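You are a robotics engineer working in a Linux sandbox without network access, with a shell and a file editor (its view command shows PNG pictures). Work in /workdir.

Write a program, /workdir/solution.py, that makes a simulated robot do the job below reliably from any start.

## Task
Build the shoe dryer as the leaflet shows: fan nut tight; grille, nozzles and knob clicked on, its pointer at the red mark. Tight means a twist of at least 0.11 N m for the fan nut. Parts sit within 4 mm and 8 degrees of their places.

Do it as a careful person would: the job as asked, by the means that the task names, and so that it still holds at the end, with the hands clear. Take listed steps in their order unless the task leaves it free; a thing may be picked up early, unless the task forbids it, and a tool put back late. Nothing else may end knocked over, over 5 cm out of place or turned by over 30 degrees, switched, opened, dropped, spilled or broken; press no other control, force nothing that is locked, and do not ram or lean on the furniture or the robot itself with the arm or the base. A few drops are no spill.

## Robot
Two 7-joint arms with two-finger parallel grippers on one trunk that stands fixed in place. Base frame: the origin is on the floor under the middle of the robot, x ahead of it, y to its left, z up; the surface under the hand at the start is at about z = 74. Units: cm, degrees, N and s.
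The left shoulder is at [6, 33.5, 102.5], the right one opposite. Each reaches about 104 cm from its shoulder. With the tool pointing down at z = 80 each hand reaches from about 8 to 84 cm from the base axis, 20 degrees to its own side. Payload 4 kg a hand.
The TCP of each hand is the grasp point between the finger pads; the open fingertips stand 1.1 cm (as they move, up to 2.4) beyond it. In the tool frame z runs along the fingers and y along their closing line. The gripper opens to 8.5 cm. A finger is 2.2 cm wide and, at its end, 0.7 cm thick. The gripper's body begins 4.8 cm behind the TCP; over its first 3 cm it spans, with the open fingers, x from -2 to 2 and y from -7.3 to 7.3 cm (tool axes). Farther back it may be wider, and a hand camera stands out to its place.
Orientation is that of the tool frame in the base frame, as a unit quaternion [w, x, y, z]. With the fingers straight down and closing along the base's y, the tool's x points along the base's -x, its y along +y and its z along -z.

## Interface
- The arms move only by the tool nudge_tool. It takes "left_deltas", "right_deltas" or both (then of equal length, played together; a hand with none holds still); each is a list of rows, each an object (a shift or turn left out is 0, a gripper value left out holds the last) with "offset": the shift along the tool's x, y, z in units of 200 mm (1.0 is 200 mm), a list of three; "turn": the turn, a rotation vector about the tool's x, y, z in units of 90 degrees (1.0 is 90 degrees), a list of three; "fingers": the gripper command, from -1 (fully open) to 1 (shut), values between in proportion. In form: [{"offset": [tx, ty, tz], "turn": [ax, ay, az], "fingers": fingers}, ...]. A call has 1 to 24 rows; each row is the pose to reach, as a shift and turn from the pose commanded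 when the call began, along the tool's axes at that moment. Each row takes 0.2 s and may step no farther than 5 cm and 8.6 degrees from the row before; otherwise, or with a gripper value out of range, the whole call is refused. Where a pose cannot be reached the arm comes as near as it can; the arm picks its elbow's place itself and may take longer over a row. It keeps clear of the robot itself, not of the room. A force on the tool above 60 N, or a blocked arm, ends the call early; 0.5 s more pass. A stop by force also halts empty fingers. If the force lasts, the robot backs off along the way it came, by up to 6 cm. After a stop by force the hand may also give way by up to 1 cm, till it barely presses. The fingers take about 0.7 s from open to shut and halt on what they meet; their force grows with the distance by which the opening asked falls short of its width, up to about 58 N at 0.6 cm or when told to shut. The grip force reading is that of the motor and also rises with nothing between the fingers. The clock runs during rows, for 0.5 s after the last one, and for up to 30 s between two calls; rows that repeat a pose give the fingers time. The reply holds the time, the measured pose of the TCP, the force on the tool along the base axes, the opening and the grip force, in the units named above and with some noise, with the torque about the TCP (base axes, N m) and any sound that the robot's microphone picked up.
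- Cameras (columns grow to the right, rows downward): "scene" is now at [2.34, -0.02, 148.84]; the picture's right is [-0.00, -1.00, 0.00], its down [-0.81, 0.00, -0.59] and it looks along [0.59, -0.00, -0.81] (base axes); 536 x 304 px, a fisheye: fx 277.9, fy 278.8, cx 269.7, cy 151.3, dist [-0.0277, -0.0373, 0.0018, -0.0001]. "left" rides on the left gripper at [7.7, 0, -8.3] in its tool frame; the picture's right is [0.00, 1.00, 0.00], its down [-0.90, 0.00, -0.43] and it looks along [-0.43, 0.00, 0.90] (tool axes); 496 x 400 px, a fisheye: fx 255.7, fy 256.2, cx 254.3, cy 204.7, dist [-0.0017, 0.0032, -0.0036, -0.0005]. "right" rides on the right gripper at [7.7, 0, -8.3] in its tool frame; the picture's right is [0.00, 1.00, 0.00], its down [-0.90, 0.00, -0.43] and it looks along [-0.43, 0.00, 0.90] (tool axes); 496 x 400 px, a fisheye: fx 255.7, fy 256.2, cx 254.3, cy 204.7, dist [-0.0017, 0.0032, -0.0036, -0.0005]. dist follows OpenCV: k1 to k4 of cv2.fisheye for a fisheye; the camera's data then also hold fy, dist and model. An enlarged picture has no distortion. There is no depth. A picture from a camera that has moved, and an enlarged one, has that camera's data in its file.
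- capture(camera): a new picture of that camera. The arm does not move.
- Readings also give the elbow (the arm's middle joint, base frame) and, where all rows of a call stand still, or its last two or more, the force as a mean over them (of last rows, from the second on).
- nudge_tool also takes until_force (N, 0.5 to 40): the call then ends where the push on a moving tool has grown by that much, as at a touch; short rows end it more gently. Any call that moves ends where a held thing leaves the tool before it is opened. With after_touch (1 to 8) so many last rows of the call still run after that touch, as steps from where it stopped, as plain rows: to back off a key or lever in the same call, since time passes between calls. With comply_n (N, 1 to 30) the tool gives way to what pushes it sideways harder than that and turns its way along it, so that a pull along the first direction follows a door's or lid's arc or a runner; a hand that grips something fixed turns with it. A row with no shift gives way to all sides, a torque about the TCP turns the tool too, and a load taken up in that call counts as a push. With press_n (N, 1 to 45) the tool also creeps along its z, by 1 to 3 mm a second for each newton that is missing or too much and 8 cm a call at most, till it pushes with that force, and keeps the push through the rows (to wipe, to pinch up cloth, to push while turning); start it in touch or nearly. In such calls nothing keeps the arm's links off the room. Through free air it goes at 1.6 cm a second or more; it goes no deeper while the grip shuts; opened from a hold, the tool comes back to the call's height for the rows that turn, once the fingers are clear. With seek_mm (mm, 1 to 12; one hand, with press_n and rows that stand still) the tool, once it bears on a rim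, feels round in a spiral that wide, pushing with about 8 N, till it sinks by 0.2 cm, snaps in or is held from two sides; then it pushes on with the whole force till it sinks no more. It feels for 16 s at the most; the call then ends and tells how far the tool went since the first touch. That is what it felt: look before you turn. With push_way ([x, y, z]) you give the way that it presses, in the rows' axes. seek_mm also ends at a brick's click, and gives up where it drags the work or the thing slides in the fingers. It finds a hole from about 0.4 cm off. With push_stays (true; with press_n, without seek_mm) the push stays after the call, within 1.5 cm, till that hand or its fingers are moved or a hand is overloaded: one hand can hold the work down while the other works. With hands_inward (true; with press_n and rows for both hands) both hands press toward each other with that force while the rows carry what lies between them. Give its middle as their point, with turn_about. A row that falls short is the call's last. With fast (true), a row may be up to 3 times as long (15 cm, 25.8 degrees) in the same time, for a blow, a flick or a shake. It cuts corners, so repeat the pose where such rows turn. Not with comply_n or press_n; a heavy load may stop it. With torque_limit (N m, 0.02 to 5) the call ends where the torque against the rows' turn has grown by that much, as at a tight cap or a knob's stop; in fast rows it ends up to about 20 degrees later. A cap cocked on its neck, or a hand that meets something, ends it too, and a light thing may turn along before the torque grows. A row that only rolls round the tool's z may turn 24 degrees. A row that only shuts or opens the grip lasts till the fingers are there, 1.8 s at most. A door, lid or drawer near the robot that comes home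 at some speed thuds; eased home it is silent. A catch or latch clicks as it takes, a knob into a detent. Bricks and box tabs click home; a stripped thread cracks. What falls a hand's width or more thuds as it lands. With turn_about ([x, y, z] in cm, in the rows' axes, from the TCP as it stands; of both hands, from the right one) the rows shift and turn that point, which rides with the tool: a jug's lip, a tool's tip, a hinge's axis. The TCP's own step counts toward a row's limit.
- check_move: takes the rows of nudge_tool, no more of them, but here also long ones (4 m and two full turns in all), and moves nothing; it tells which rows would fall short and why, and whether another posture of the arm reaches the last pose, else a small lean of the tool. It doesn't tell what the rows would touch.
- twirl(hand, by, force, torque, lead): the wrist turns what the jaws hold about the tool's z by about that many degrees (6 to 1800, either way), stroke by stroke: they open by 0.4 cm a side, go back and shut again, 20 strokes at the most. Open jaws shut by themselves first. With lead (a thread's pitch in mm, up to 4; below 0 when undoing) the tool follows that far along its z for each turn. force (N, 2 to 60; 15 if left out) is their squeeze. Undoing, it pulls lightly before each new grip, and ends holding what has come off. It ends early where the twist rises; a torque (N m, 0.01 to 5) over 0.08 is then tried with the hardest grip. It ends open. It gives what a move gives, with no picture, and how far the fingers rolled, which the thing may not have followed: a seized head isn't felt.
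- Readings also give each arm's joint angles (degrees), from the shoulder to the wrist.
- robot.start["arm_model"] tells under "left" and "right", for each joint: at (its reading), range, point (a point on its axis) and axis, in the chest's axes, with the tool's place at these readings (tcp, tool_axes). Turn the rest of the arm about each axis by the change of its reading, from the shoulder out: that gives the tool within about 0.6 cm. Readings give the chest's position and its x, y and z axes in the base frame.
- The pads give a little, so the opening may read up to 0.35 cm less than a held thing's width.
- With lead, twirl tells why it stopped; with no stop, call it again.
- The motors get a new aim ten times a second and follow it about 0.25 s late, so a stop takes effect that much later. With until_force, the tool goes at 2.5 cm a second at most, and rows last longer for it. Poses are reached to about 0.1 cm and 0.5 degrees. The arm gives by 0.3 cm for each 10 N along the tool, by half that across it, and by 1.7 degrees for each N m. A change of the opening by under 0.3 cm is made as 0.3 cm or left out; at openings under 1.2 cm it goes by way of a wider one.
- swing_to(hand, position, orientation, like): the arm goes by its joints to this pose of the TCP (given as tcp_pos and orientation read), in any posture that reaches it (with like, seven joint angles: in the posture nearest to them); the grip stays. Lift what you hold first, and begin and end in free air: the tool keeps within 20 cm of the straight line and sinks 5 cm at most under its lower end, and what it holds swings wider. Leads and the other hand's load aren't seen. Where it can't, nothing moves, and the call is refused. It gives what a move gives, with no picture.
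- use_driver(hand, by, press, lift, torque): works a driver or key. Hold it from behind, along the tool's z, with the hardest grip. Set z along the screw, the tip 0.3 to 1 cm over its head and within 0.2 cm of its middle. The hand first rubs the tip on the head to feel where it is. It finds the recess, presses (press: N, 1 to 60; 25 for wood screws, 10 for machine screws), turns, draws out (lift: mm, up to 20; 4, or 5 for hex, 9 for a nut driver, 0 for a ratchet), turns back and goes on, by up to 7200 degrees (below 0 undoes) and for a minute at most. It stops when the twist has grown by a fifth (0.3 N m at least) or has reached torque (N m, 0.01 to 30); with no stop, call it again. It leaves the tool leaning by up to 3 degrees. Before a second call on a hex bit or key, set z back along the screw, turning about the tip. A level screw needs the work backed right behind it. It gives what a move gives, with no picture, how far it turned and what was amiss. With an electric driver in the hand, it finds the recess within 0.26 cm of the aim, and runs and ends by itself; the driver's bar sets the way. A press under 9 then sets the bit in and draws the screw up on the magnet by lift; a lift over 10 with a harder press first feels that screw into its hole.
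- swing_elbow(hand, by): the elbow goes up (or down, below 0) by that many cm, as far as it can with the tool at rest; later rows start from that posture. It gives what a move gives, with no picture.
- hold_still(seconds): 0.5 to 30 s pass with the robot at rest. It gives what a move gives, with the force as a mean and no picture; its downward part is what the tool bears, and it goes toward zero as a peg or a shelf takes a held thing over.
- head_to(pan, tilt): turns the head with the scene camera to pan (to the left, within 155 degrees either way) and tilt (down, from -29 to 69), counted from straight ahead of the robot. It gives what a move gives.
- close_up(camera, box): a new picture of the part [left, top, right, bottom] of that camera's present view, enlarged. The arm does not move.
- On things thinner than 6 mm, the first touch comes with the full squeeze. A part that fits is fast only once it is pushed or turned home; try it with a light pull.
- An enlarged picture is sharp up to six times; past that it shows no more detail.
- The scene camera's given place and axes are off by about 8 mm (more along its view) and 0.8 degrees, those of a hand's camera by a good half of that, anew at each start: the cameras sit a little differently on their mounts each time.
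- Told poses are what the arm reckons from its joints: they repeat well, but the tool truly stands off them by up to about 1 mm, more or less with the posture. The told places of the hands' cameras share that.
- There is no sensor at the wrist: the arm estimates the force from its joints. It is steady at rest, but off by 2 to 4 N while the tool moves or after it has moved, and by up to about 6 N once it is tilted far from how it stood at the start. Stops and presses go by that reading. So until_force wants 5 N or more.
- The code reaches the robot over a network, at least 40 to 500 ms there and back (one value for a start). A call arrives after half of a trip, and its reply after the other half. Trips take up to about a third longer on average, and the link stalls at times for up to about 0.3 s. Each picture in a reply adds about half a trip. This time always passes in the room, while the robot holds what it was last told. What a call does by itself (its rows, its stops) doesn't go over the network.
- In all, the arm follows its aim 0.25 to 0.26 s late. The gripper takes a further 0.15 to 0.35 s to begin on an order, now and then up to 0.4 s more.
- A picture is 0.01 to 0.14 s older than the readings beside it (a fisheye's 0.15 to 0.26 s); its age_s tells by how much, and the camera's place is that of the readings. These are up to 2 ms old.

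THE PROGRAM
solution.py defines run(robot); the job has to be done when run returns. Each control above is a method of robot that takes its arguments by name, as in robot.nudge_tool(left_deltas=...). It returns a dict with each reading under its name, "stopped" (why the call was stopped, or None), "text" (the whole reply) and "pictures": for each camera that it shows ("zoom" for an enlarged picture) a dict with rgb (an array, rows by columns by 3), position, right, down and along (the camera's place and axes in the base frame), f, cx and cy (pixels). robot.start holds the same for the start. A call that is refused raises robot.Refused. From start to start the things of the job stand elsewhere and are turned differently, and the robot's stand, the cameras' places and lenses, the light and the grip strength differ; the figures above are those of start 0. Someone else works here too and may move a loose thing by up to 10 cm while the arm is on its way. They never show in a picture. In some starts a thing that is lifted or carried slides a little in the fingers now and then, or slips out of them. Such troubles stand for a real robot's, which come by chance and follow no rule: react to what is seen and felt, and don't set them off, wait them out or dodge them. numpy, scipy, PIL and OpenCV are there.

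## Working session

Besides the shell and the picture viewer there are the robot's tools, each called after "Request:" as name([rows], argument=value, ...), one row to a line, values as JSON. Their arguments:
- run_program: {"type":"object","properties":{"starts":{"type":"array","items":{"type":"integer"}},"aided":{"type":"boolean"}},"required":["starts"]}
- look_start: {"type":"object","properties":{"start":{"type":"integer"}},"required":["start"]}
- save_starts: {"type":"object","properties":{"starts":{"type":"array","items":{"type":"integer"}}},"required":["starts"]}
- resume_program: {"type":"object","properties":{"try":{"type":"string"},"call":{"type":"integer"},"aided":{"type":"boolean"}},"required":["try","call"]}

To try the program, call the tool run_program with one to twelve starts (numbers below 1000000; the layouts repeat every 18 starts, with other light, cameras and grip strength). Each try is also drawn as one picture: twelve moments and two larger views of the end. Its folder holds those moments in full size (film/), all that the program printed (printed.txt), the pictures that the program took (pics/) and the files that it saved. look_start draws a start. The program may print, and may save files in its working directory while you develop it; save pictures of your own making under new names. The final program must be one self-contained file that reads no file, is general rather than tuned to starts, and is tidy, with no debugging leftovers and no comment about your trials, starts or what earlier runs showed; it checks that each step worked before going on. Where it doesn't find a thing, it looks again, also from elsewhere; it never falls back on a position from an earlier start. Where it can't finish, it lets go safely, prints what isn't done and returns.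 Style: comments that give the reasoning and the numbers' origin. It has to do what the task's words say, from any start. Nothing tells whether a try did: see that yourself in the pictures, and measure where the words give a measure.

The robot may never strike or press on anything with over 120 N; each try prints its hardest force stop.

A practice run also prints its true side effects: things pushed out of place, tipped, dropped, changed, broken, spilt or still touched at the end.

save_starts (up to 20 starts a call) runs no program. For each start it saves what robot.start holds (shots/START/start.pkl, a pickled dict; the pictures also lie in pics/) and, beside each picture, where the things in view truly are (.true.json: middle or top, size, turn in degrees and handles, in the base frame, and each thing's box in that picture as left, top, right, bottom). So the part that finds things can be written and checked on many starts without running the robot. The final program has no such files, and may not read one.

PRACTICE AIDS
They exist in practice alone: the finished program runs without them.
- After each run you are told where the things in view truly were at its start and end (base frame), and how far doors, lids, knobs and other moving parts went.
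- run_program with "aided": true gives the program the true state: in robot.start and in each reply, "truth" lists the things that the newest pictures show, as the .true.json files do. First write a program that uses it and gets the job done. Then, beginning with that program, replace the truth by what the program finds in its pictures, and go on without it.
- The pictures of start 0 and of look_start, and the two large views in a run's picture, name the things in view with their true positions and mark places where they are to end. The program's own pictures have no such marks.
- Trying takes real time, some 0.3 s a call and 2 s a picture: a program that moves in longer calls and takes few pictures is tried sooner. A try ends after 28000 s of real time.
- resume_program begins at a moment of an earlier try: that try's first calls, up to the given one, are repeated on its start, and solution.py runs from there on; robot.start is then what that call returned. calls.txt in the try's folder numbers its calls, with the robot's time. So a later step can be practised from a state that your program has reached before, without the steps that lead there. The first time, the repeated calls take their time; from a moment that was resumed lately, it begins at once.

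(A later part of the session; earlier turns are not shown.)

```bash
cd /workdir; cat dev/src/40_arm.py; cat dev/src/20_things.py
```

```text
# ---------------------------------------------------------------------------- arm

class Trouble(Exception):
    """A step did not work; the work goes on from a fresh look."""


def heard_click(reply):
    return "snap" in reply["text"] or "click" in reply["text"]


def tip_reach(opening):
    """How far the fingertips stand beyond the TCP: they swing on 5.7 cm links, 1.1 to 2.4 cm."""
    return np.sqrt(5.7 ** 2 - (opening / 2 - 0.5) ** 2) - 3.27


def hand_balls(opening):
    """Balls (x, y, z, radius in the tool frame) that fill the hand; the camera's come last."""
    tip, pad = tip_reach(opening), opening / 2
    finger = [(x, pad + r, tip - back, r) for back, r in ((0.4, 0.42), (1.2, 0.45), (2.2, 0.6), (3.2, 0.65))
              for x in (r - 1.1, 1.1 - r)]
    finger += [(0, pad + 1.2, tip - 4.4, 1.3), (0, pad + 2.1, tip - 5.2, 1.1),
               (0, pad / 2 + 3.3, -5.2, 1.5), (0, 5.4, -7.5, 1.9), (0, pad / 2 + 1, -5.8, 2)]
    body = [(0, 0, -8.6, 3.8), (0, 0, -12, 3.9)] + [(0, 0, z, 4.8) for z in (-17, -22, -27, -32)]
    cameras = [(5.3, y, -16.5, 3) for y in (-2.3, 2.3)] + [(5, 0, -11, 2), (8.3, 0, -9.8, 2.9)]
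    return np.array(finger + [(x, -y, z, r) for x, y, z, r in finger] + body + cameras)


class Arm:
    """One arm: its readings, a model of what it can reach, its moves and its camera."""

    # Link lengths from the arm model: upper arm, forearm, wrist centre to TCP.
    UPPER, FORE, HAND = 42.1, 31.4, 30.95

    def __init__(self, robot, side, readings):
        self.robot, self.side, self.readings = robot, side, readings
        self.sign = 1 if side == "left" else -1
        self.shoulder = np.array([6, 33.5 * self.sign, 102.5])
        self.park = Pose((41, 52 * self.sign, 105), spin(200 * self.sign) @ DOWN_AXES)  # out of the other's way
        self.load = None  # the held part, in the tool frame
        self.lens = readings["pictures"][side]
        self.camera = self.pose.inverse() @ camera_pose(self.lens)  # in the tool frame, as told
        self.mount, self.white = Pose(), (0, 0)  # the camera's error of place and of colour

    def call(self, control, **arguments):
        try:
            reply = getattr(self.robot, control)(**arguments)
        except self.robot.Refused as refusal:
            raise Trouble(f"{control} was refused: {refusal}") from refusal
        self.readings.update(reply)
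        return reply

    def read(self, name):
        return self.readings[f"{self.side}_{name}"]

    @property
    def pose(self):
        w, x, y, z = self.read("orientation")
        return Pose(self.read("tcp_pos"), Rotation.from_quat([x, y, z, w]).as_matrix())

    @property
    def width(self):
        return self.read("grip_width")

    @property
    def twisted(self):
        """Near the shoulder the upper arm may wind itself up, away from the posture of the reach model."""
        return abs(self.read("joint angles")[2]) > 60

    @property
    def held(self):
        """The held part where it is in the room."""
        return replace(self.load, pose=self.pose @ self.load.pose)

    def posture(self, pose):
        """Shoulder-to-wrist distance and the seven joint angles, with the elbow at its highest."""
        span = pose.p - self.HAND * pose.axis - self.shoulder
        reach, out = length(span), unit(span)
        level = unit(np.cross(UP, out))
        along = np.clip((self.UPPER ** 2 - self.FORE ** 2 + reach ** 2) / (2 * reach), 0, self.UPPER)
        elbow = out * along[..., None] + np.cross(out, level) * np.sqrt(self.UPPER ** 2 - along ** 2)[..., None]
        fore = unit(span - elbow)
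        hinge = np.cross(fore, pose.axis)
        hinge = unit(hinge + level * 2 * np.maximum(0.45 - length(hinge), 0)[..., None])  # a straight wrist need not twist

        def angle(a, b, about):
            return np.degrees(np.arctan2(dot(np.cross(a, b), about), dot(a, b)))

        joints = [-self.sign * heading(span), angle(UP, elbow, level), 0 * reach, angle(elbow, fore, level),
                  self.sign * angle(level, hinge, fore), angle(fore, pose.axis, hinge),
                  wrap(180 + self.sign * angle(hinge, pose.R[..., 1], pose.axis))]
        return reach, np.stack(joints, -1)

    def slack(self, pose):
        """Room left to the arm's limits, roughly in cm; below 0 the pose is not to be used."""
        reach, joints = self.posture(pose)
        twist, bend, roll = np.abs(np.moveaxis(joints[..., 4:], -1, 0))
        wrist = pose.p - self.HAND * pose.axis
        trunk = np.hypot(wrist[..., 0], np.maximum(self.sign * wrist[..., 1], 0))  # with the other shoulder
        # Stretched, the arm spans 73.5; folded, 24.3.  Joint 6 ends at 117, joint 7 at 175.
        return np.min([71.5 - reach, reach - 27, trunk - 22, (112 - bend) / 3, 1 + bend / 8,
                       (140 - twist) / 3, (160 - roll) / 3], axis=0)

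    def way(self, start, goal):
        """Close-set poses from start to goal, turning the way round that keeps joint 7 in range.

        Seen from above the wrist goes straight, so the way stays in reach if its ends are.
        """
        yaws = heading(start.R[:, 1]), heading(goal.R[:, 1])
        first, last = spin(-yaws[0]) @ start.R, spin(-yaws[1]) @ goal.R
        t = np.linspace(0, 1, 41)

        def poses(sweep):
            R = spin(yaws[0] + t * sweep) @ turn(np.outer(t, turn_vector(last @ first.T))) @ first
            swing = R[..., 2] - start.axis - np.outer(t, goal.axis - start.axis)
            return Pose(start.p + np.outer(t, goal.p - start.p) + self.HAND * swing * [1, 1, 0], R)

        def last_roll(sweep):
            return abs(np.unwrap(self.posture(poses(sweep))[1][:, 6], period=360)[-1])

        sweep = wrap(yaws[1] - yaws[0])
        return poses(min((sweep, sweep - 360, sweep + 360), key=last_roll))

    def nudge(self, rows, **options):
        reply = self.call("nudge_tool", **{f"{self.side}_deltas": rows}, **options)
        if self.load and "left the tool" in reply["text"]:
            self.load = None
            raise Trouble("a part slipped out of the fingers")
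        return reply

    def follow(self, way, step, rest=2, **options):
        """Plays a way that begins at the tool in even rows; rest rows let the arm catch up."""
        turns = Rotation.from_matrix(way.R.copy())
        angles = np.degrees((turns[1:] * turns[:-1].inv()).magnitude())
        # A row may turn by 8.6 degrees.
        marks = np.r_[0, np.cumsum(np.maximum(length(np.diff(way.p, axis=0)) / step, angles / 8) + 1e-6)]
        times = np.r_[np.linspace(0, marks[-1], int(marks[-1]) + 2), [marks[-1]] * rest]
        way = Pose(np.transpose([np.interp(times, marks, p) for p in way.p.T]), Slerp(marks, turns)(times).as_matrix())
        for k in range(0, len(way) - 1, 21):  # 21 rows stay under a half turn
            rows = way[k].inverse() @ way[k + 1:k + 22]
            reply = self.nudge([{"offset": list(p / 20), "turn": list(v / 90)}
                                for p, v in zip(rows.p, turn_vector(rows.R))], **options)
            if reply["stopped"]:
                break
        return reply

    def move(self, goal, step=2.0, **options):
        return self.follow(Pose.join([self.pose[None], goal[None]]), step, **options)

    def feel(self, goal, force=9):
        """Creeps toward the goal until it touches something; the force reading is off by up to 4 N."""
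        return self.move(goal, step=0.4, rest=1, until_force=force)

    def lean_on(self, force, floor):
        """Pushes down, 3 mm (about 4 N) at a time, until a click, the force or the floor; then eases off."""
        up, commanded = self.pose.R[2] / 20, self.pose.p[2]
        while True:
            reply = self.nudge([{"offset": list(-0.3 * up)}] * 2)
            commanded -= 0.3
            if reply["stopped"]:
                return heard_click(reply)
            # Stretched out, the arm gives up to 0.9 cm for each 10 N, so 4.5 cm are enough for any push.
            if heard_click(reply) or self.read("contact_force")[2] > force or self.pose.p[2] < floor or commanded < floor - 4.5:
                self.nudge([{"offset": list((self.pose.p[2] - commanded + 0.1) * up)}] * 2)
                return heard_click(reply)

    def screw(self, by, torque, calls=1, floor=-np.inf):
        """Runs the held nut down its 1.25 mm thread, and tells whether the twist rose to the torque."""
        start, sunk = self.pose, 0
        for _ in range(calls):
            if sunk:  # the tool lags behind the nut, and would in the end lose it
                self.move(Pose(start.p, self.pose.R).at_height(max(start.p[2] - sunk, floor)))
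            reply = self.call("twirl", hand=self.side, by=by, force=30, torque=torque, lead=1.25)
            tight = "rose to the torque" in reply["text"]
            if tight or self.width < 1:
                break
            sunk += 0.125 * reply.get("fingers rolled", 0) / 360
        roll = self.read("joint angles")[6]
        if abs(roll) > 120:  # the strokes can leave the wrist at the end of its range; the fingers are open
            self.follow(self.pose @ Pose(R=spin(np.linspace(0, -self.sign * roll, 5))), 1)
        return tight

    def swing(self, goal):
        """Goes by the joints into the posture that the reach model assumes."""
        x, y, z, w = Rotation.from_matrix(goal.R).as_quat()
        return self.call("swing_to", hand=self.side, position=list(goal.p), orientation=[w, x, y, z],
                         like=list(self.posture(goal)[1]))

    def grip(self, opening):
        return self.call("nudge_tool", **{f"{self.side}_deltas": [{"fingers": 1 - opening / 4.25}] * 2})

    def vantage(self, target, distance, roll=0, tip=0, toward=0):
        """A tool pose whose camera sees the target past the fingers; far out, the tool leans to reach."""
        R = (spin(heading(target - self.shoulder)) @ lean(-np.arange(0, 45, 3)) @ spin(toward) @ lean(-tip)
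             @ spin(self.sign * (180 - roll) - toward) @ DOWN_AXES)
        poses = Pose(target - R @ (self.camera.p + distance * np.array([-0.14, 0, 0.99])), R)
        return poses[np.argmin(np.maximum(self.posture(poses)[0], 70))]

    def view(self, points=None):
        """An enlarged picture round these points, or of all that the fingers leave free."""
        middle, half = np.array([254, 160]), 155
        if points is not None:
            q = (self.pose @ self.camera).inward(points)
            # The lens is within 1 % of an ideal fisheye.
            pixels = self.lens["f"] * unit(q[:, :2]) * np.arctan2(length(q[:, :2]), q[:, 2])[:, None]
            half = np.clip(np.ptp(pixels, axis=0).max() / 2 + 15, 45, half)
            middle = (pixels.min(0) + pixels.max(0)) / 2 + [self.lens["cx"], self.lens["cy"]]
        middle = np.clip(middle, half, np.array(self.lens["rgb"].shape[1::-1]) - half)
        box = [int(edge) for edge in (*(middle - half), *(middle + half))]
        picture = self.call("close_up", camera=self.side, box=box)["pictures"]["zoom"]
        balls = hand_balls(self.width)[:-4]
        return View(picture, self.mount, self.white, np.c_[self.pose.outward(balls[:, :3]), balls[:, 3]])


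# ---------------------------------------------------------------------------- the kit
# All sizes were measured in calibrated close-ups.  A part's origin is the middle of its foot.

def oblong(x, y, z, half_x, half_y):
    corners = [(x + a * half_x, y + b * half_y, z) for a, b in ((1, 1), (-1, 1), (-1, -1), (1, -1))]
    return list(zip(corners, corners[1:] + corners[:1]))


@dataclass(frozen=True)
class Grip:
    """A way to hold a part; the yaws are those of the tool about the part's axis."""
    height: float  # of the pads on the part
    beyond: float  # how far the fingertips go past that
    width: float
    yaws: tuple = tuple(range(0, 360, 15))
    tilts: tuple = (0, 10, 19, 28)  # a tilted tool reaches farther
    roll: float = 0  # about the tool's own axis
    aside: float = 0  # how far the pads' middle is off the part's

    def slanted(self, *tilts):
        return replace(self, tilts=tilts + tuple(-tilt for tilt in tilts))

    @property
    def opening(self):
        return min(self.width + 1.4, 8.5)

    def tools(self, tilt):
        """Poses of the tool in the part's frame, tilted about the closing line."""
        R = spin(np.array(self.yaws)) @ lean(tilt) @ spin(self.roll) @ DOWN_AXES
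        # Tilted, one corner of each pad dips; under 30 degrees the grip moves up to make room for it.
        height = self.height + 0.015 * abs(tilt) * (abs(tilt) < 30)
        beyond = self.beyond + max(0.5 - abs(abs(tilt) - 90) / 90, 0)  # square to the part, no corner reaches past its middle
        return Pose(height * UP + R @ (self.aside, 0, beyond - tip_reach(self.width)), R)


@dataclass(frozen=True, eq=False)
class Mark:
    """Paint that tells apart those turns of a part that leave its outline the same."""
    turns: Pose
    bright: np.ndarray
    dark: np.ndarray


@dataclass(frozen=True, eq=False)
class Kind:
    name: str
    shape: Shape
    tint: tuple  # log(red / green) and log(blue / green), less those of the white plate
    grips: tuple  # from above
    waists: tuple = ()  # from the side, to right a part that has fallen over
    mark: Mark = None
    straddle: float = 0  # the opening at which the fingertips press on its top


def pipe_kind(name, h):
    outline = [(0, 0), (1.6, 0), (1.6, h - 1.9), (2, h - 1.9), (2, h - 1.5), (1.6, h - 1.5), (1.6, h), (0, h)]
    return Kind(name, Shape([Round(outline, painted=[(1.33, 0), (1.33, h)])]), (0, 0), (Grip(h - 0.6, 0.6, 3.2),),
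                tuple(Grip(z, 0.7, 3.2) for z in (h - 4.5, h / 2 + 1)), straddle=1.8)


def nozzle_kind(name, tint):
    outline = [(0, 0), (2.07, 0), (2.07, 1.7), (2.3, 2.3), (2.55, 3), (2.56, 4), (2.3, 4.9), (1.8, 5.55), (1.05, 6.04), (0, 6.2)]
    return Kind(name, Shape([Round(outline, painted=[(1.65, 0)])]), tint, (Grip(3.5, 1.3, 5.1),), (Grip(3.5, 0.9, 5.1),))


def patch(xs, ys, zs):
    return np.array(list(product(xs, ys, zs)), float)


FAN = Kind("fan wheel", Shape([Round([(0.46, 0), (3.78, 0), (3.78, 2.17), (3.38, 2.17), (3.38, 0.3), (1.1, 0.3),
                                      (1.1, 2.8), (0.46, 2.8)])]),
           (-0.77, 0.05), (Grip(2.25, 0.5, 2.2),), (Grip(1.4, 0.3, 7.55),), straddle=1.3)
# The nut takes the thread only from its countersunk face.
NUT = Kind("fan nut", Shape([Round([(0, 0), (1.12, 0), (1.12, 1.3), (0, 1.3)], painted=[(0.55, 0), (0.44, 0), (0.46, 1.3)])]),
           (0.15, -0.7), (Grip(0.8, 0.5, 2.3, tilts=(0,)),), (Grip(0.9, 0.1, 2.3),))
FILTER = Kind("filter", Shape([Round([(0, 0), (4.3, 0), (4.3, 0.67), (0.75, 0.67), (0.75, 2.05), (0, 2.05)],
                                     painted=[(3.98, 0.67)])]),
              (0.11, -0.66), (Grip(1.55, 0.5, 1.6),))
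GRILLE = Kind("grille", Shape([Round([(5.02, 0), (5.42, 0), (5.42, 2), (1.1, 2), (1.1, 3.62), (0, 3.62), (0, 1.7), (5.02, 1.7)],
                                     painted=[(r, 2) for r in (5.03, 4.54, 4.23, 3.7, 3.4, 2.85, 2.53)])]),
              (0, 0), (Grip(2.95, 0.6, 2.2),))
# The knob's white pointer lies along its x.
KNOB = Kind("knob", Shape([Round([(0, 0), (1.5, 0), (1.5, 1.83), (1.35, 2.03), (0, 2.03)], painted=[(0.33, 0)])],
                          lines=oblong(0.7, 0, 2.04, 0.65, 0.16)),
            (0, 0), (Grip(1.2, 0.6, 3.0),), (Grip(1.45, 0.55, 3.0),),
            Mark(Pose(R=spin(np.arange(0, 360, 3))), patch((0.3, 0.6, 0.9, 1.2), (-0.08, 0.08), [2.04]),
                 patch((0.3, 0.6, 0.9, 1.1), (-0.45, 0.45), [2.04])))
# The cartridge is square; its lettering runs along the top of both broad faces.
CARTRIDGE = Kind("cartridge", Shape([Block((0, 0, 2.5), (2.2, 5, 5), rounding=0.3)]),
                 (0.24, 0.54), (Grip(4.2, 0.8, 5, (0, 180)), Grip(4.2, 0.8, 2.2, (90, 270))),
                 (Grip(2.8, 0.3, 5, (0, 180)), Grip(2.8, 0.3, 2.2, (90, 270))),
                 Mark(Pose(2.5 * UP, turn(np.outer((0, 90, 180, 270), (1, 0, 0)))) @ Pose(-2.5 * UP),
                      *(patch((-1.11, 1.11), np.linspace(-1, 1, 9), zs) for zs in ((3.8, 4.1), (0.9, 1.2)))))
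STRAINER = Kind("strainer", Shape([Round([(0, 0), (1.44, 0), (1.58, 0.15), (1.58, 1.5), (1.35, 1.5), (1.35, 0.2), (0, 0.2)],
                                         painted=[(1.35, 0)], faint=[(1.35, 0.2)])]),
                (0, 0), (Grip(1.05, 0.5, 3.2),), (Grip(1.35, 0.55, 3.2),))
PIPES = LONG_PIPE, SHORT_PIPE = pipe_kind("long pipe", 14), pipe_kind("short pipe", 9)
BLUE_NOZZLE, ORANGE_NOZZLE = nozzle_kind("blue nozzle", (-0.43, 0.56)), nozzle_kind("orange nozzle", (0.57, -0.7))

# The dryer's origin is the middle of the fan well, level with the plate's edge; x runs from dial to slot.
SOCKETS = [(8.5, -10.8), (8.5, 10.8), (-8.5, -10.8), (-8.5, 10.8)]
SOCKET_WALL = [(1.66, -1), (2.24, -1), (2.24, 1.45), (1.85, 1.45), (1.66, 1.32)]
SOCKET = Shape([Round(SOCKET_WALL)])
DRYER = Shape(
    [Block((0, 0, -2.8), (24.95, 28.95, 5.6), corner=3),
     Round([(4.08, -1), (5.6, -1), (5.6, 0.9), (4.94, 1.25), (4.94, 2.24), (4.6, 2.24),
            (4.38, 2.08), (4.38, 0.55), (4.08, 0.55)])]
    + [Round(SOCKET_WALL, at=s) for s in SOCKETS],
    holes=[Round([(0, -3.9), (4.08, -3.9), (4.08, 6), (0, 6)]), Block((9.7, 0, 0), (2.6, 5.3, 4.9))]
    + [Round([(0, -2.65), (1.66, -2.65), (1.66, 3), (0, 3)], at=s) for s in SOCKETS],
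    lines=oblong(9.7, 0, 0, 1.3, 2.6))
LEAFLET = Shape([Block((0, 0, 15), (0.1, 42.2, 30.1))])
BUMP = Shape([Block((0, 0, 0), (1, 1, 1), rounding=0.5)])  # whatever a fingertip has met
ZONE = Shape([Block((0, 0, 0), (20, 20, 1))])  # within which most parts come to rest that fall over its middle
BOARD, TABLE = -5.5, -6.4  # heights from the plate
LOW, HIGH = BOARD + 5, BOARD + 14  # heights to travel over: that of most parts, and that of the long pipes
BOARD_TINT = (-0.21, -0.12)


@dataclass(frozen=True, eq=False)
class Step:
    """One part and its place; heights are those of the part's foot, from the plate."""
    kind: Kind
    at: tuple
    seat: float
    rim: float  # where the part first meets what takes it
    push: float = 14  # through the grip, in which parts slide from 35 N on, and the knob tips from 27 N on
    clicks: bool = False

    @property
    def pose(self):
        return Pose((*self.at, self.seat))

    @property
    def depth(self):
        return self.rim - self.seat

    @property
    def fall(self):
        """The fingers can't follow a strainer into its socket: it is let go under the rim."""
        return self.depth - 0.45 if self.kind is STRAINER else 0


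# The leaflet's order.  The red mark lies along x from the knob.  A pipe stands on its strainer;
# the long ones, with the blue nozzles, go on the slot's side.
STEPS = [Step(FAN, (0, 0), -3.6, 0.2), Step(NUT, (0, 0), -0.75, 0.2, push=0), Step(FILTER, (0, 0), 0.65, 2.35),
         Step(GRILLE, (0, 0), 1.38, 2.35, push=28, clicks=True), Step(KNOB, (-9.8, 0), 0.1, 1.15, push=20, clicks=True),
         Step(CARTRIDGE, (9.7, 0), -2.55, 0.1, push=28),
         *(Step(STRAINER, s, -2.55, 1.6, push=0) for s in SOCKETS),
         *(Step(LONG_PIPE if s[0] > 0 else SHORT_PIPE, s, -1, 1.6) for s in SOCKETS),
         *(Step(BLUE_NOZZLE, s, 11.5, 13, push=28, clicks=True) for s in SOCKETS[:2]),
         *(Step(ORANGE_NOZZLE, s, 6.5, 8, push=28, clicks=True) for s in SOCKETS[2:])]


@dataclass(eq=False)
class Thing:
    """A shape where it stands in the room."""
    shape: Shape
    pose: Pose
    kind: Kind = None

    @property
    def middle(self):
        return self.pose.outward(self.shape.middle[None])[0]

    @property
    def hull(self):
        return self.pose.outward(self.shape.hull)

    def distance(self, points):
        """Exact nearby, too small farther off."""
        d = length(points - self.middle) - self.shape.size / 2
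        d[d < 8] = self.shape.distance(self.pose.inward(points[d < 8]))
        return d

    def overlaps(self, other):
        points = np.concatenate([self.hull, (self.hull + self.middle) / 2])
        concentric = length(self.middle - other.middle) < min(self.shape.size, other.shape.size, 6) / 3  # as thin walls may be
        return concentric or other.distance(points).min() < -0.45

    def may_hide(self, points, eye):
        rays, spans = unit(eye - points), self.middle - points
        misses = length(spans - rays * np.maximum(dot(spans, rays), 0)[:, None])
        return np.any(misses < self.shape.size / 2)
```

```bash
cd /workdir; cat dev/src/00_head.py dev/src/30_vision.py; cat runs/039_start2034/printed.txt
```

```text
"""Builds the shoe dryer in the leaflet's order.

Lengths are in cm, angles in degrees, forces in N, places in the robot's base frame.

Every thing is known by its shape.  One model of that shape serves to find it in pictures
(its edges), to tell what it hides, and to keep the hands clear of it (its distance field).
"""
from collections import Counter, defaultdict
from contextlib import suppress
from dataclasses import dataclass, replace
from functools import cache, cached_property
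from itertools import product

import cv2
import numpy as np
from scipy.ndimage import distance_transform_edt, gaussian_filter, maximum_filter1d, uniform_filter
from scipy.optimize import least_squares
from scipy.spatial.transform import Rotation, Slerp


# ---------------------------------------------------------------------------- vision

def camera_pose(picture):
    axes = np.c_[picture["right"], picture["down"], picture["along"]]
    return Pose(picture["position"], Rotation.from_matrix(axes).as_matrix())


def sample(image, pixels):
    pixels = pixels.astype(np.float32)
    return cv2.remap(image, pixels[..., 0], pixels[..., 1], cv2.INTER_LINEAR)


class View:
    """An enlarged (undistorted) picture, the camera's place and the hand's balls in front of it."""

    def __init__(self, picture, mount, white, balls):
        self.told, self.balls = camera_pose(picture), balls
        self.pose = self.told @ mount
        self.f, self.centre = picture["f"], np.array([picture["cx"], picture["cy"]])
        self.size = np.array(picture["rgb"].shape[1::-1])
        # Logarithms make contrast independent of the light; the 14 keeps the grain of dark areas down.
        red, green, blue = np.log(picture["rgb"].astype(np.float32) + 14).transpose(2, 0, 1)
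        self.tint = cv2.GaussianBlur(np.dstack([red - green, blue - green]), (0, 0), 1.2) - np.float32(white)
        self.light = cv2.GaussianBlur((red + green + blue) / 3, (0, 0), 0.8)
        planes = np.dstack([self.light, 1.2 * self.tint])
        self.slopes = [cv2.Sobel(planes, cv2.CV_32F, *d, scale=1 / 8) for d in ((1, 0), (0, 1))]
        self.blur = self.wide = None  # the edge map last asked for

    def project(self, points, pose=None):
        q = (pose or self.pose).inward(points)
        return self.centre + self.f * q[..., :2] / np.maximum(q[..., 2:], 0.1)

    def normals(self, points, tangents):
        along = unit(self.project(points + 0.01 * tangents) - self.project(points))
        return along[..., ::-1] * [1, -1]

    def pixel_size(self, point):
        return max(self.pose.inward(point)[2], 1) / self.f

    def contains(self, pixels):
        return np.all((pixels > 2) & (pixels < self.size - 3), -1)

    def shows(self, points):
        """Which points are in the picture and not behind the hand."""
        rays, balls = points - self.pose.p, self.balls[:, :3] - self.pose.p
        nearest = unit(rays) @ balls.T
        along = np.clip(nearest, 0, length(rays)[:, None])
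        gaps = dot(balls, balls) - 2 * along * nearest + along ** 2
        return self.contains(self.project(points)) & np.all(gaps > self.balls[:, 3] ** 2, -1)

    @cached_property
    def thin_edges(self):
        """One-pixel edges as cosine and sine of twice their direction, and where the view is free."""
        gx, gy = self.slopes
        doubled = (dot(gx, gx) - dot(gy, gy)) + 2j * dot(gx, gy)
        strength, angle = np.sqrt(np.abs(doubled)), np.angle(doubled)
        pixels = np.dstack(np.meshgrid(*map(np.arange, self.size)))
        across = np.dstack([np.cos(angle / 2), np.sin(angle / 2)])
        crest = (strength > sample(strength, pixels + across)) & (strength >= sample(strength, pixels - across))
        coarse = (pixels[4::8, 4::8] - self.centre) / self.f
        far = self.pose.outward(30 * np.dstack([coarse, np.ones(coarse.shape[:2])]).reshape(-1, 3))
        free = cv2.resize(np.float32(self.shows(far)).reshape(coarse.shape[:2]), tuple(self.size))
        edge = crest * clearness(strength) * free
        return np.dstack([edge * np.cos(angle), edge * np.sin(angle), free]).astype(np.float32)

    def edge_map(self, blur):
        """The thin edges, widened so that a clear one still reads 1."""
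        blur = max(1.0, round(blur * 2) / 2)
        if blur != self.blur:
            self.blur, self.wide = blur, cv2.GaussianBlur(self.thin_edges, (0, 0), blur)
            self.wide[..., :2] /= np.maximum(length(self.wide[..., :2]), 0.4 / blur)[..., None]
        return self.wide

    def crests(self, pixels, normals, reach):
        """For each offset along each normal: where the nearest edge lies, and how clear it is."""
        offsets = np.arange(-reach, reach + 1)
        lines = pixels[:, None] + normals[:, None] * offsets[:, None]
        gx, gy = (sample(s, lines) for s in self.slopes)
        nx, ny = normals.T[..., None, None]
        across, along = length(gx * nx + gy * ny), length(gx * ny - gy * nx)
        before, after = np.roll(across, 1, 1), np.roll(across, -1, 1)
        clear = clearness(across - along) * (across > before) * (across >= after) * (np.abs(offsets) < reach)
        exact = offsets + 0.5 * (after - before) / np.maximum(2 * across - before - after, 1e-6) * (clear > 0)
        index = np.arange(len(offsets))
        below = np.maximum.accumulate(np.where(clear > 0.2, index, -999), 1)
        above = np.minimum.accumulate(np.where(clear > 0.2, index, 999)[:, ::-1], 1)[:, ::-1]
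        nearest = np.clip(np.where(index - below <= above - index, below, above), 0, 2 * reach)
        return np.take_along_axis(exact, nearest, 1), np.take_along_axis(clear, nearest, 1)


def clearness(slope):
    """0 for grain (under 1 % a pixel), toward 1 for an edge."""
    slope = np.maximum(slope, 0) ** 2
    return slope / (slope + 0.02 ** 2)


def visible_edges(shape, pose, view, others):
    spacing = max(4 * view.pixel_size(pose.p + pose.R @ shape.middle), shape.size / 120)
    points, tangents = shape.edges(pose.inward(view.pose.p), spacing)
    world = pose.outward(points)
    seen = view.shows(world)
    for other in others:
        if other.may_hide(world, view.pose.p):
            seen &= ~other.shape.hides(other.pose.inward(world), other.pose.inward(view.pose.p))
    return points[seen], view.normals(world[seen], tangents[seen] @ pose.R.T), len(points)


@dataclass
class Fit:
    pose: Pose
    score: float = 0.0  # the share of the visible edges that was found
    shown: float = 0.0  # the share of the edges that was in view
    count: int = 0  # of edge points in view
    matches: tuple = ()  # for each view: model points, normals, where along those the edges lay

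    @property
    def support(self):
        """Edges found beyond chance, which gives about 0.3: this ranks rival readings of one thing."""
        return (self.score - 0.3) * self.count


def shifts(x, y=None, z=0.0, tilt=0.0, yaw=0.0):
    """Ways in which a guessed pose may be off: rows of a shift and a turn."""
    sizes = np.array([x, x if y is None else y, z, tilt, tilt, yaw])
    return np.diag(sizes)[sizes > 0]


def fit(shape, pose, views, freedom, others=(), pivot=None):
    """Moves the shape, within its freedom, until its edges lie on those of the pictures."""
    pivot = shape.middle if pivot is None else pivot
    start, about = pose, pose.outward(pivot[None])[0]

    def moved(x):
        motion = x @ freedom
        R = turn(motion[3:])
        return Pose(about + motion[:3] + R @ (start.p - about), R @ start.R)

    x, random = np.zeros(len(freedom)), np.random.default_rng(0)
    for spread, tries in ((1.0, 600), (0.25, 60), (0.0, 1)):
        pose, seen, total = moved(x), [], 0
        for view in views:
            points, normals, count = visible_edges(shape, pose, view, others)
            total += count
            if len(points):
                pixels = view.project(pose.outward(points))
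                slopes = np.array([dot(view.project(moved(x + step).outward(points)) - pixels, normals) / 0.02
                                   for step in 0.02 * np.eye(len(x))]).T
                seen.append((view, points, normals, pixels, slopes))
        if sum(len(s[1]) for s in seen) < 12:
            return Fit(pose)
        slopes = np.concatenate([s[4] for s in seen])
        reach = int(np.clip(1.2 * spread * length(slopes).max(), 0, 60)) + 5
        places, clear = (np.concatenate(t) for t in zip(*(s[0].crests(s[3], s[2], reach) for s in seen)))
        # The models hold to about 0.3 mm, the edges to about a pixel.
        blur = np.concatenate([np.full(len(s[1]), np.hypot(0.9, 0.03 / s[0].pixel_size(about))) for s in seen])
        rows = np.arange(len(slopes))

        def compare(steps, width):
            offsets = steps @ slopes.T
            k = np.clip(np.rint(offsets) + reach, 0, 2 * reach).astype(int)
            misses = places[rows, k] - offsets
            return misses, clear[rows, k] * np.exp(-0.5 * (misses / (width * blur)) ** 2)

        def merit(steps, width):
            return compare(steps, width)[1].mean(1) - 0.01 * dot(x + steps, x + steps)

        steps = spread * random.uniform(-1, 1, (tries, len(x))) * np.linspace(0, 1, tries)[:, None] ** 0.5
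        steps = steps[np.argsort(-merit(steps, 2))[:16]]
        for width in (3, 2, 2, 1.5, 1, 1, 1)[0 if spread else 3:]:
            misses, weights = compare(steps, width)
            weighted = (weights / blur ** 2)[:, None] * slopes.T / 8  # neighbouring points err alike
            steps = steps + np.linalg.solve(weighted @ slopes + np.eye(len(x)),
                                            weighted @ misses[..., None] - (x + steps)[..., None])[..., 0]
        step = steps[np.argmax(merit(steps, 1))]
        x = x + step
    misses, weights = (a[0] for a in compare(step[None], 1))
    cuts = np.cumsum([len(s[1]) for s in seen])[:-1]
    matches = [(view, points[good], normals[good], (dot(pixels, normals) + offsets)[good])
               for (view, points, normals, pixels, _), offsets, good
               in zip(seen, np.split(slopes @ step + misses, cuts), np.split(weights > 0.2, cuts))]
    return Fit(moved(x), weights.mean(), len(slopes) / total, len(slopes), matches)


def read_mark(kind, pose, views):
    """Turns a part's pose so that its mark lies where the pictures have it; also gives the contrast."""
    poses = pose @ kind.mark.turns
    contrast, weight = np.zeros(len(poses)), 1e-6
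    for view in views:
        seen = ~kind.shape.hides(kind.mark.bright, pose.inward(view.pose.p))
        if seen.any() and view.shows(pose.outward(kind.mark.bright[seen])).mean() > 0.7:
            bright, dark = (sample(view.light, view.project(poses.outward(points[seen]))).mean(1)
                            for points in (kind.mark.bright, kind.mark.dark))
            contrast += (bright - dark) / view.pixel_size(pose.p)
            weight += 1 / view.pixel_size(pose.p)
    return poses[np.argmax(contrast)], contrast.max() / weight


def fit_either_way(pose, views, freedom):
    """Fits the dryer both ways round: only the slot tells one end from the other."""
    return max((fit(DRYER, pose @ Pose(R=spin(angle)), views, freedom) for angle in (0, 180)), key=lambda f: f.score)


def calibrate(views, dryer):
    """From views of the dryer: how the hand camera sits on its mount, the dryer's place, and how many views agree."""

    def unpack(x):
        return Pose(x[:3], turn(x[3:6])), Pose(dryer.p + x[6:9], spin(x[9]) @ dryer.R)

    def misses(x):
        mount, place = unpack(x)
        pixels = [dot(view.project(place.outward(points), view.told @ mount), normals) - found
                  for f in fits for view, points, normals, found in f.matches]
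        return np.concatenate(pixels + [5 * x[:6]])

    # Each view is fitted by itself, within 5.5 cm: four times what the head's camera is off by as a rule.
    # From the joint solution the fits are then repeated more tightly.
    places = np.concatenate([grid(dryer.p + z * UP, 5.5, 0.5) for z in np.arange(-2.8, 3, 0.7)])
    poses = [search(DRYER, [view], places, spin(np.arange(-4, 5, 2)) @ dryer.R, 0.5)[0].pose for view in views]
    x = np.zeros(10)
    for size in (0.5, 0.3, 0.1):
        every = [fit(DRYER, pose, [view], shifts(size, z=size, tilt=2 * size, yaw=2 * size)) for pose, view in zip(poses, views)]
        fits = [f for f in every if f.shown > 0.2 and f.score > 0.45]
        x = least_squares(misses, x, loss="cauchy").x
        mount, place = unpack(x)
        poses = [place] * len(views)
        for view in views:
            view.pose = view.told @ mount
    return mount, place, len(fits)


def grid(middle, half, step):
    x, y = (np.arange(-h, h + step / 2, step) for h in np.broadcast_to(half, 2))
    return middle + np.dstack(np.broadcast_arrays(x[:, None], y, 0)).reshape(-1, 3)


@cache
def template(shape, direction):
    """Some of the edges that the shape shows toward a direction (whole numbers, own axes)."""
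    points, tangents = shape.edges(shape.middle + 40 * unit(np.array(direction, float)), shape.size / 30)
    chosen = np.linspace(0, len(points) - 1, int(40 + 2.5 * shape.size)).astype(int)
    return points[chosen], tangents[chosen]


def likeness(view, tint, pixels):
    """How well the picture has a part's tint at these pixels, 0 to 1."""
    if tint is None:
        return np.ones(pixels.shape[:-1])
    seen, tint = sample(view.tint, pixels), np.array(tint)
    if not tint.any():
        return np.exp(-0.5 * (length(seen) / 0.16) ** 2)
    # Shade and gloss change the depth of a tint, hardly its direction.
    depth = seen @ tint / (tint @ tint)
    return np.clip((depth - 0.25) / 0.25, 0, 1) * np.exp(-(1 - unit(seen) @ unit(tint)) / 0.03)


def tinted(kind, found):
    """How well a find has the part's tint just inside the edges that were found, 0 to 1."""
    insides = [(view, found.pose.outward(0.7 * points + 0.3 * kind.shape.middle)) for view, points, *_ in found.matches]
    return np.concatenate([[0]] + [likeness(view, kind.tint, view.project(points[None]))[0]
                                   for view, points in insides if len(points)]).mean()


def search(shape, views, places, turns, step, tint=None, count=1, resting=False):
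    """Tries the shape at every place in every turn; returns the best, a little apart."""
    best, best_turn = np.zeros(len(places)), np.zeros(len(places), int)
    lifts = [-(shape.hull @ R[2]).min() * UP * resting - (R @ shape.middle) * [1, 1, 0] for R in turns]
    for k, (R, lift) in enumerate(zip(turns, lifts)):
        total, cover = np.zeros(len(places)), np.full(len(places), 0.5)
        for view in views:
            middles = places + lift + R @ shape.middle
            spots = view.pose.inward(middles).astype(np.float32)
            inside = np.flatnonzero(view.contains(view.project(middles)))
            if not len(inside):
                continue
            edges = view.edge_map(0.55 * step * view.f / np.median(spots[inside, 2]))
            directions = np.rint(3.5 * unit(view.pose.p - middles[inside]) @ R).astype(int)
            groups = directions @ [1, 16, 256]
            for group in np.unique(groups):
                members = inside[groups == group][:32000]
                points, tangents = template(shape, tuple(directions[np.argmax(groups == group)]))
                arms = (points - shape.middle) @ R.T
                nx, ny = view.normals(middles[members].mean(0) + arms, tangents @ R.T).T

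                def pixels(offsets):
                    q = spots[members, None] + (offsets @ view.pose.R).astype(np.float32)
                    return np.float32(view.centre) + np.float32(view.f) * q[..., :2] / q[..., 2:]

                found = sample(edges, pixels(arms))
                colour = likeness(view, tint, pixels(0.75 * arms[::4])).mean(1)
                total[members] += colour * (found[..., 0] @ (nx * nx - ny * ny) + found[..., 1] @ (2 * nx * ny)) / len(nx)
                cover[members] += found[..., 2].mean(1)
        best_turn[total / cover > best] = k
        best = np.maximum(best, total / cover)
    found = []
    for _ in range(count):
        k = np.argmax(best)
        found.append(Fit(Pose(places[k] + lifts[best_turn[k]], turns[best_turn[k]]), best[k]))
        best[length((places - places[k])[:, :2]) < 1.5] = -1
    return found
Trouble: the blue nozzle is not home.
Trouble: no blue nozzle is to be seen.
Trouble: no blue nozzle is to be seen.
Trouble: no blue nozzle is to be seen.
Trouble: no blue nozzle is to be seen.
Trouble: no blue nozzle is to be seen.
Trouble: no blue nozzle is to be seen.
Trouble: the dryer is not to be seen.
Trouble: the dryer is not to be seen.
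Trouble: the dryer is not to be seen.
Not done: 1 x blue nozzle not fitted, 2 x orange nozzle not fitted.
```

```bash
cd /workdir; ls runs/039_start2034 runs/039_start2034/pics | head -30; ls runs/039_start2034/pics | wc -l; sed -n '350,400p' runs/039_start2034/calls.txt | cut -c1-220; cat dev/offline.py; cat dev/mont.py
```

```text
runs/039_start2034:
calls.txt
film
film.png
pics
printed.txt
solution.py

runs/039_start2034/pics:
000_left.json
000_left.png
000_right.json
000_right.png
000_scene.json
000_scene.png
008_zoom.json
008_zoom.png
009_zoom.json
009_zoom.png
012_zoom.json
012_zoom.png
014_zoom.json
014_zoom.png
017_zoom.json
017_zoom.png
019_zoom.json
019_zoom.png
022_zoom.json
022_zoom.png
024_zoom.json
558
350 839.0 s nudge_tool
351 843.3 s nudge_tool
352 845.5 s nudge_tool
353 846.8 s nudge_tool
354 851.1 s nudge_tool
355 851.4 s close_up
356 854.1 s nudge_tool
357 855.9 s nudge_tool
358 873.1 s nudge_tool
359 874.3 s nudge_tool
360 875.4 s nudge_tool
361 876.5 s nudge_tool
362 877.6 s nudge_tool
363 878.7 s nudge_tool
364 879.8 s nudge_tool
365 880.9 s nudge_tool
366 881.9 s nudge_tool
367 883.0 s nudge_tool
368 884.1 s nudge_tool
369 885.2 s nudge_tool
370 886.3 s nudge_tool
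371 888.4 s nudge_tool
372 890.5 s nudge_tool
373 890.7 s close_up
374 893.0 s nudge_tool
375 894.5 s nudge_tool
376 897.1 s nudge_tool
377 899.2 s nudge_tool
378 899.4 s close_up
379 903.3 s hold_still
380 904.4 s nudge_tool
381 906.5 s nudge_tool
382 906.7 s close_up
383 909.1 s nudge_tool
384 909.3 s close_up
385 911.5 s nudge_tool
386 911.8 s close_up
387 914.0 s nudge_tool
388 914.2 s close_up
389 916.2 s nudge_tool
390 919.5 s nudge_tool
391 922.0 s nudge_tool
392 922.2 s close_up
393 924.6 s nudge_tool
394 924.8 s close_up
395 927.0 s nudge_tool
396 927.2 s close_up
397 929.7 s nudge_tool
398 929.9 s close_up
399 935.4 s nudge_tool
400 938.9 s nudge_tool
import sys,glob,json,os,pickle,importlib.util
import numpy as np
from PIL import Image, ImageDraw
src=''.join(open(f).read() for f in sorted(glob.glob('/workdir/dev/src/*.py')))
open('/tmp/sol_dev.py','w').write(src) if not os.path.exists('/tmp/sol_dev.py') or open('/tmp/sol_dev.py').read()!=src else None
sys.path.insert(0,'/tmp')
from sol_dev import *
import sol_dev as S
def load(f):
    d=json.load(open(f.replace('.png','.json')))
    d={k:(np.array(v) if isinstance(v,list) else v) for k,v in d.items()}
    d['rgb']=np.array(Image.open(f).convert('RGB')); return d
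CAM=Pose([7.7,0,-8.3],Rotation.from_matrix(np.c_[[0,1,0],[-0.9,0,-0.43],[-0.43,0,0.9]]).as_matrix())
def zooms(run):
    return dict(sorted((int(os.path.basename(f).split('_')[0]),f) for f in glob.glob(run+'/pics/*_zoom.png')))
def mkview(f,mount=None,white=(0,0),opening=0):
    p=load(f); tool=camera_pose(p)@CAM.inverse(); b=hand_balls(opening)[:-4]
    v=View(p,mount or Pose(),white,np.c_[tool.outward(b[:,:3]),b[:,3]]); v.rgb=p['rgb']; v.tool=tool; return v
def calib(run):
    """mounts and whites of both arms and the dryer, from the run's first pictures"""
    c='/tmp/cal_'+os.path.basename(run)+'.pkl'
    if os.path.exists(c):
        d=pickle.load(open(c,'rb')); return [(Pose(*m),w) for m,w in d[0]],Pose(*d[1]),[Thing(LEAFLET,Pose(*x)) for x in d[2]]
    fs=list(zooms(run).values()); ps=[load(f) for f in fs[:8]]
    head=[p for p in ps if p['position'][2]>145 and abs(p['position'][1])<5 and p['position'][0]<10]
    close,wide=(View(p,Pose(),(0,0),np.empty((0,4))) for p in head[-2:])
    places=np.concatenate([grid(np.array([55,0,74-TABLE+z]),(20,28),0.8) for z in (-2,0,2)])
    found=search(DRYER,[close],places,spin(np.arange(0,180,4)),0.8)[0]
    for _ in range(3): found=fit_either_way(found.pose,[close],shifts(0.6,z=0.6,tilt=1,yaw=3))
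    table=found.pose.p[2]+TABLE
    card=search(LEAFLET,[wide],grid(np.array([80,0,table]),(25,60),1),spin(np.arange(-20,21,3))@lean(31),1,resting=True)[0]
    cards=[card.pose.raised(74-table)] if card.score>0.4 else []
    d=Pose(found.pose.p,spin(heading(found.pose.R[:,0]))).raised(74-table); arms=[]
    for k in range(2):
        views=[mkview(f) for f in fs[len(head)+9*k:][:9]]
        mount,pose,n=calibrate(views[4:]+views[:4],d)
        d=fit_either_way(pose,views[4:],shifts(0.01)).pose
        plate=pose.outward(patch((-2,0,2),(-11,-9,9,11),[0]))
        white=np.median(np.concatenate([sample(v.tint,v.project(plate)[None])[0][v.shows(plate)] for v in views[4:]]),axis=0)
        arms.append((mount,white))
    pickle.dump(([((m.p,m.R),w) for m,w in arms],(d.p,d.R),[(x.p,x.R) for x in cards]),open(c,'wb'))
    return arms,d,[Thing(LEAFLET,x) for x in cards]
def draw(items,s=400,out='/tmp/m.png',n=3):
    """items: (view, shape, pose, label)"""
    M=Image.new('RGB',(s*n,s*((len(items)+n-1)//n)))
    for i,(v,shape,pose,label) in enumerate(items):
        im=Image.fromarray(np.uint8(255*(v.rgb/255.)**0.6)).resize((s,s),Image.LANCZOS); D=ImageDraw.Draw(im)
        if shape is not None:
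            pts,_,_=visible_edges(shape,pose,v,())
            for x,y in v.project(pose.outward(pts))*s/v.size[0]: D.point((x,y),fill='red')
        D.text((3,3),label,fill='yellow'); M.paste(im,(s*(i%n),s*(i//n)))
    M.save(out)
import sys,glob,os
from PIL import Image, ImageDraw
run,a,b=sys.argv[1],int(sys.argv[2]),int(sys.argv[3]); n=int(sys.argv[4]) if len(sys.argv)>4 else 8; s=int(sys.argv[5]) if len(sys.argv)>5 else 200
fs=sorted((int(os.path.basename(f).split('_')[0]),f) for f in glob.glob(run+'/pics/*_zoom.png'))
fs=[x for x in fs if a<=x[0]<=b]
M=Image.new('RGB',(s*n,s*((len(fs)+n-1)//n)))
for i,(k,f) in enumerate(fs):
    im=Image.open(f).convert('RGB').resize((s,s),Image.LANCZOS); ImageDraw.Draw(im).text((3,3),str(k),fill='yellow'); M.paste(im,(s*(i%n),s*(i//n)))
M.save('/tmp/m.png'); print(len(fs))
```

```bash
cd /workdir; python3 dev/mont.py runs/039_start2034 350 447 7 220; sed -n '835,1000p' runs/039_start2034/calls.txt | awk '{printf "%s:%s:%s  ", $1,$2,$4}'; cat dev/hooks.py
```

```text
18
835:2324.8:close_up  836:2327.8:nudge_tool  837:2328.0:close_up  838:2331.0:nudge_tool  839:2331.2:close_up  840:2334.6:nudge_tool  841:2334.8:close_up  842:2368.6:hold_still  843:2369.8:nudge_tool  844:2373.3:nudge_tool  845:2376.4:nudge_tool  846:2376.6:close_up  847:2379.0:nudge_tool  848:2379.2:close_up  849:2381.5:nudge_tool  850:2381.7:close_up  851:2384.1:nudge_tool  852:2384.3:close_up  853:2385.5:nudge_tool  854:2388.8:nudge_tool  855:2391.4:nudge_tool  856:2391.6:close_up  857:2394.0:nudge_tool  858:2394.2:close_up  859:2396.4:nudge_tool  860:2396.6:close_up  861:2399.1:nudge_tool  862:2399.2:close_up  863:2408.4:hold_still  864:2409.6:nudge_tool  865:2412.4:nudge_tool  866:2415.6:nudge_tool  867:2415.8:close_up  868:2418.2:nudge_tool  869:2418.4:close_up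  870:2420.6:nudge_tool  871:2420.8:close_up  872:2423.2:nudge_tool  873:2423.4:close_up  874:2424.6:nudge_tool  875:2427.9:nudge_tool  876:2430.4:nudge_tool  877:2430.8:close_up  878:2433.2:nudge_tool  879:2433.4:close_up  880:2435.6:nudge_tool  881:2435.8:close_up  882:2438.2:nudge_tool  883:2438.4:close_up  884:2446.9:hold_still  885:2448.2:nudge_tool  886:2451.1:nudge_tool  887:2454.2:nudge_tool  888:2454.4:close_up  889:2456.8:nudge_tool  890:2457.0:close_up  891:2459.3:nudge_tool  892:2459.4:close_up  893:2461.9:nudge_tool  894:2462.1:close_up  895:2463.3:nudge_tool  896:2466.6:nudge_tool  897:2469.1:nudge_tool  898:2469.3:close_up  899:2471.7:nudge_tool  900:2471.9:close_up  901:2474.1:nudge_tool  902:2474.3:close_up  903:2476.7:nudge_tool  904:2476.9:close_up  905:2485.2:hold_still  906:2488.1:nudge_tool  

# ======== development hooks (never in the final file)
import pickle,sys,traceback,time as _time
_CAP=3000
_log=open('log.txt','w');_S={'truth':[],'clock':0,'rec':[],'n':0,'npic':0}
_NM={'fan wheel':'fan wheel','fan nut':'fan nut','filter':'dust filter','grille':'fan grille','knob':'timer knob','cartridge':'scent cartridge','strainer':'lint strainer','short pipe':'short air pipe','long pipe':'long air pipe','blue nozzle':'blue shoe nozzle','orange nozzle':'orange shoe nozzle'}
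def L(*a): print(f"[{_S['n']} {_S['clock']:.0f}s]",*a,file=_log,flush=True)
def _r(v,k=2): return np.round(v,k).tolist()
def _true(kind,pose):
    m=pose.outward(kind.shape.middle[None])[0]
    c=[t for t in _S['truth'] if t['name']==_NM[kind.name]]
    if not c: return ''
    t=min(c,key=lambda t:length(m-t['centre']))
    return f"err{_r(m-t['centre'])} truetilt {t['tilt']}"+(f" dyaw {wrap(heading(pose.R[:,0])-t['yaw']-90):.0f}" if kind.mark else '')
class _Rec:
    def __init__(s,robot): s.r=robot;s.start=robot.start;s.Refused=robot.Refused
    def __getattr__(s,name):
        def f(**k):
            try: rep=getattr(s.r,name)(**k)
            except s.r.Refused as e:
                _S['rec'].append((name,k,str(e)));L('REFUSED',name,e);raise
            _S['n']+=1;_S['clock']=rep.get('clock',_S['clock'])
            if _S['clock']>_CAP: raise RuntimeError('time cap')
            if rep.get('truth'): _S['truth']=rep['truth']
            q=dict(rep);q['pictures']={c:{x:y for x,y in p.items() if x!='rgb'} for c,p in (rep.get('pictures') or {}).items()}
            _S['rec'].append((name,k,q))
            extra=[l for l in rep['text'].split('\n') if l.startswith(('heard','stopped','seek','felt','fingers rolled','press'))]
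            if rep['stopped'] or extra:
                side=k.get('hand') or ('left' if 'left_deltas' in k else 'right')
                L('   ',name,{x:y for x,y in k.items() if 'deltas' not in x and x!='push_way'},'z',rep[side+'_tcp_pos'][2],'F',rep[side+'_contact_force'],' / '.join(x[:110] for x in extra) or rep['stopped'])
            return rep
        return f
_KS={s.kind.shape:s.kind for s in STEPS}
_fit=fit
def fit(shape,pose,views,freedom,others=(),pivot=None):
    f=_fit(shape,pose,views,freedom,others,pivot);who=sys._getframe(1).f_code.co_name
    if who in('confirm','see_load','aim','refined') or who=='identify' and len(views)<5:
        k=_KS.get(shape)
        L('  fit',who.replace('confirm','pick'),k.name if k else 'dryer',f'score {f.score:.2f} shown {f.shown:.2f} n {f.count} moved',_r(f.pose.p-pose.p),_r(turn_vector(f.pose.R@pose.R.T),1),_true(k,f.pose) if k else _r(f.pose.p))
    return f
def _wrap(cls,name,before=None,after=None):
    g=getattr(cls,name)
    def f(*a,**k):
        if before: before(*a,**k)
        try: r=g(*a,**k)
        except Trouble as e:
            if name in('advance','begin','survey','try_place','set_down'): L('TROUBLE',type(e).__name__,e,[x.name for x in traceback.extract_tb(e.__traceback__) if x.name!='f'])
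            raise
        if after: after(r,*a,**k)
        return r
    setattr(cls,name,f)
_wrap(Job,'survey');_wrap(Job,'begin')
_wrap(Job,'advance',lambda j,s:L('== step',STEPS.index(s),s.kind.name))
_wrap(Job,'pick',lambda j,p:L(' plan',p.arm.side,f'tilt {180-p.grasp.tilt:.0f} merit {p.merit:.1f} from',_r(p.part.pose.p,1),f'ptilt {p.part.pose.tilt:.0f} to',_r(p.goal.p,1)),lambda r,j,p:L('  gripped',p.arm.width))
_wrap(Job,'insert',None,lambda r,j,a,s,t:L(f'  inserted gap {a.pose.p[2]-t.p[2]:.2f} xy',_r((a.pose.p-t.p)[:2]),'home',r))
_wrap(Arm,'lean_on',None,lambda r,a,fo,fl:L(f'  leaned gap {a.pose.p[2]-fl-.6:.2f} click',r,'lastF',_S['rec'][-2][2][a.side+'_contact_force']))
_wrap(Job,'inspect',None,lambda r,j,p,s:L('  inspect',f'proud {r.middle[2]-j.bench.level(s.seat)-r.shape.middle[2]:.2f}' if r else None))
_wrap(Job,'press',None,lambda r,j,a,s,hard:L(f'  pressed proud {r:.2f}'))
_wrap(Arm,'swing',lambda a,g:L(' swing',a.side,a.read('joint angles')))
_wrap(Job,'try_place',lambda j,s:L(' try_place'))
_wrap(Job,'set_down',lambda j,p,g:L(' set_down at',_r(g.p,1),f'tilt {g.tilt:.0f}'))
_wrap(Job,'examine',lambda j,p:L(' examine',p.kind.name,_r(p.middle,1),f'tilt {p.pose.tilt:.0f}'),lambda r,j,p:L(' examined',_r(Thing(p.shape,r.pose).middle,1),f'score {r.score:.2f} tilt {r.pose.tilt:.0f}',_true(p.kind,r.pose)))
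_wrap(Job,'follow_up',None,lambda r,j,*a:_sv(j.bench))
_sv=(lambda b:L('survey: missing',[k.name for k in b.missing()],'dryer',_r(b.dryer.pose.p),_r(heading(b.dryer.pose.R[:,0])),'odd',[(p.kind.name,_r(p.middle,1),round(float(p.pose.tilt)),_true(p.kind,p.pose)) for p in b.loose if p.pose.tilt>1 or abs(p.pose.p[2]-b.level(BOARD))>.4]))
_run=run
def run(robot):
    t=_time.time()
    try: _run(_Rec(robot))
    except Exception:
        L(traceback.format_exc());print(traceback.format_exc()[-400:])
    L('end real',round(_time.time()-t))
    st=dict(robot.start);st['pictures']={c:{x:y for x,y in p.items() if x!='rgb'} for c,p in st['pictures'].items()}
    pickle.dump((st,_S['rec']),open('rec.pkl','wb'))
_wrap(Job,'poke',lambda j,a,s:L('  poke'))
```

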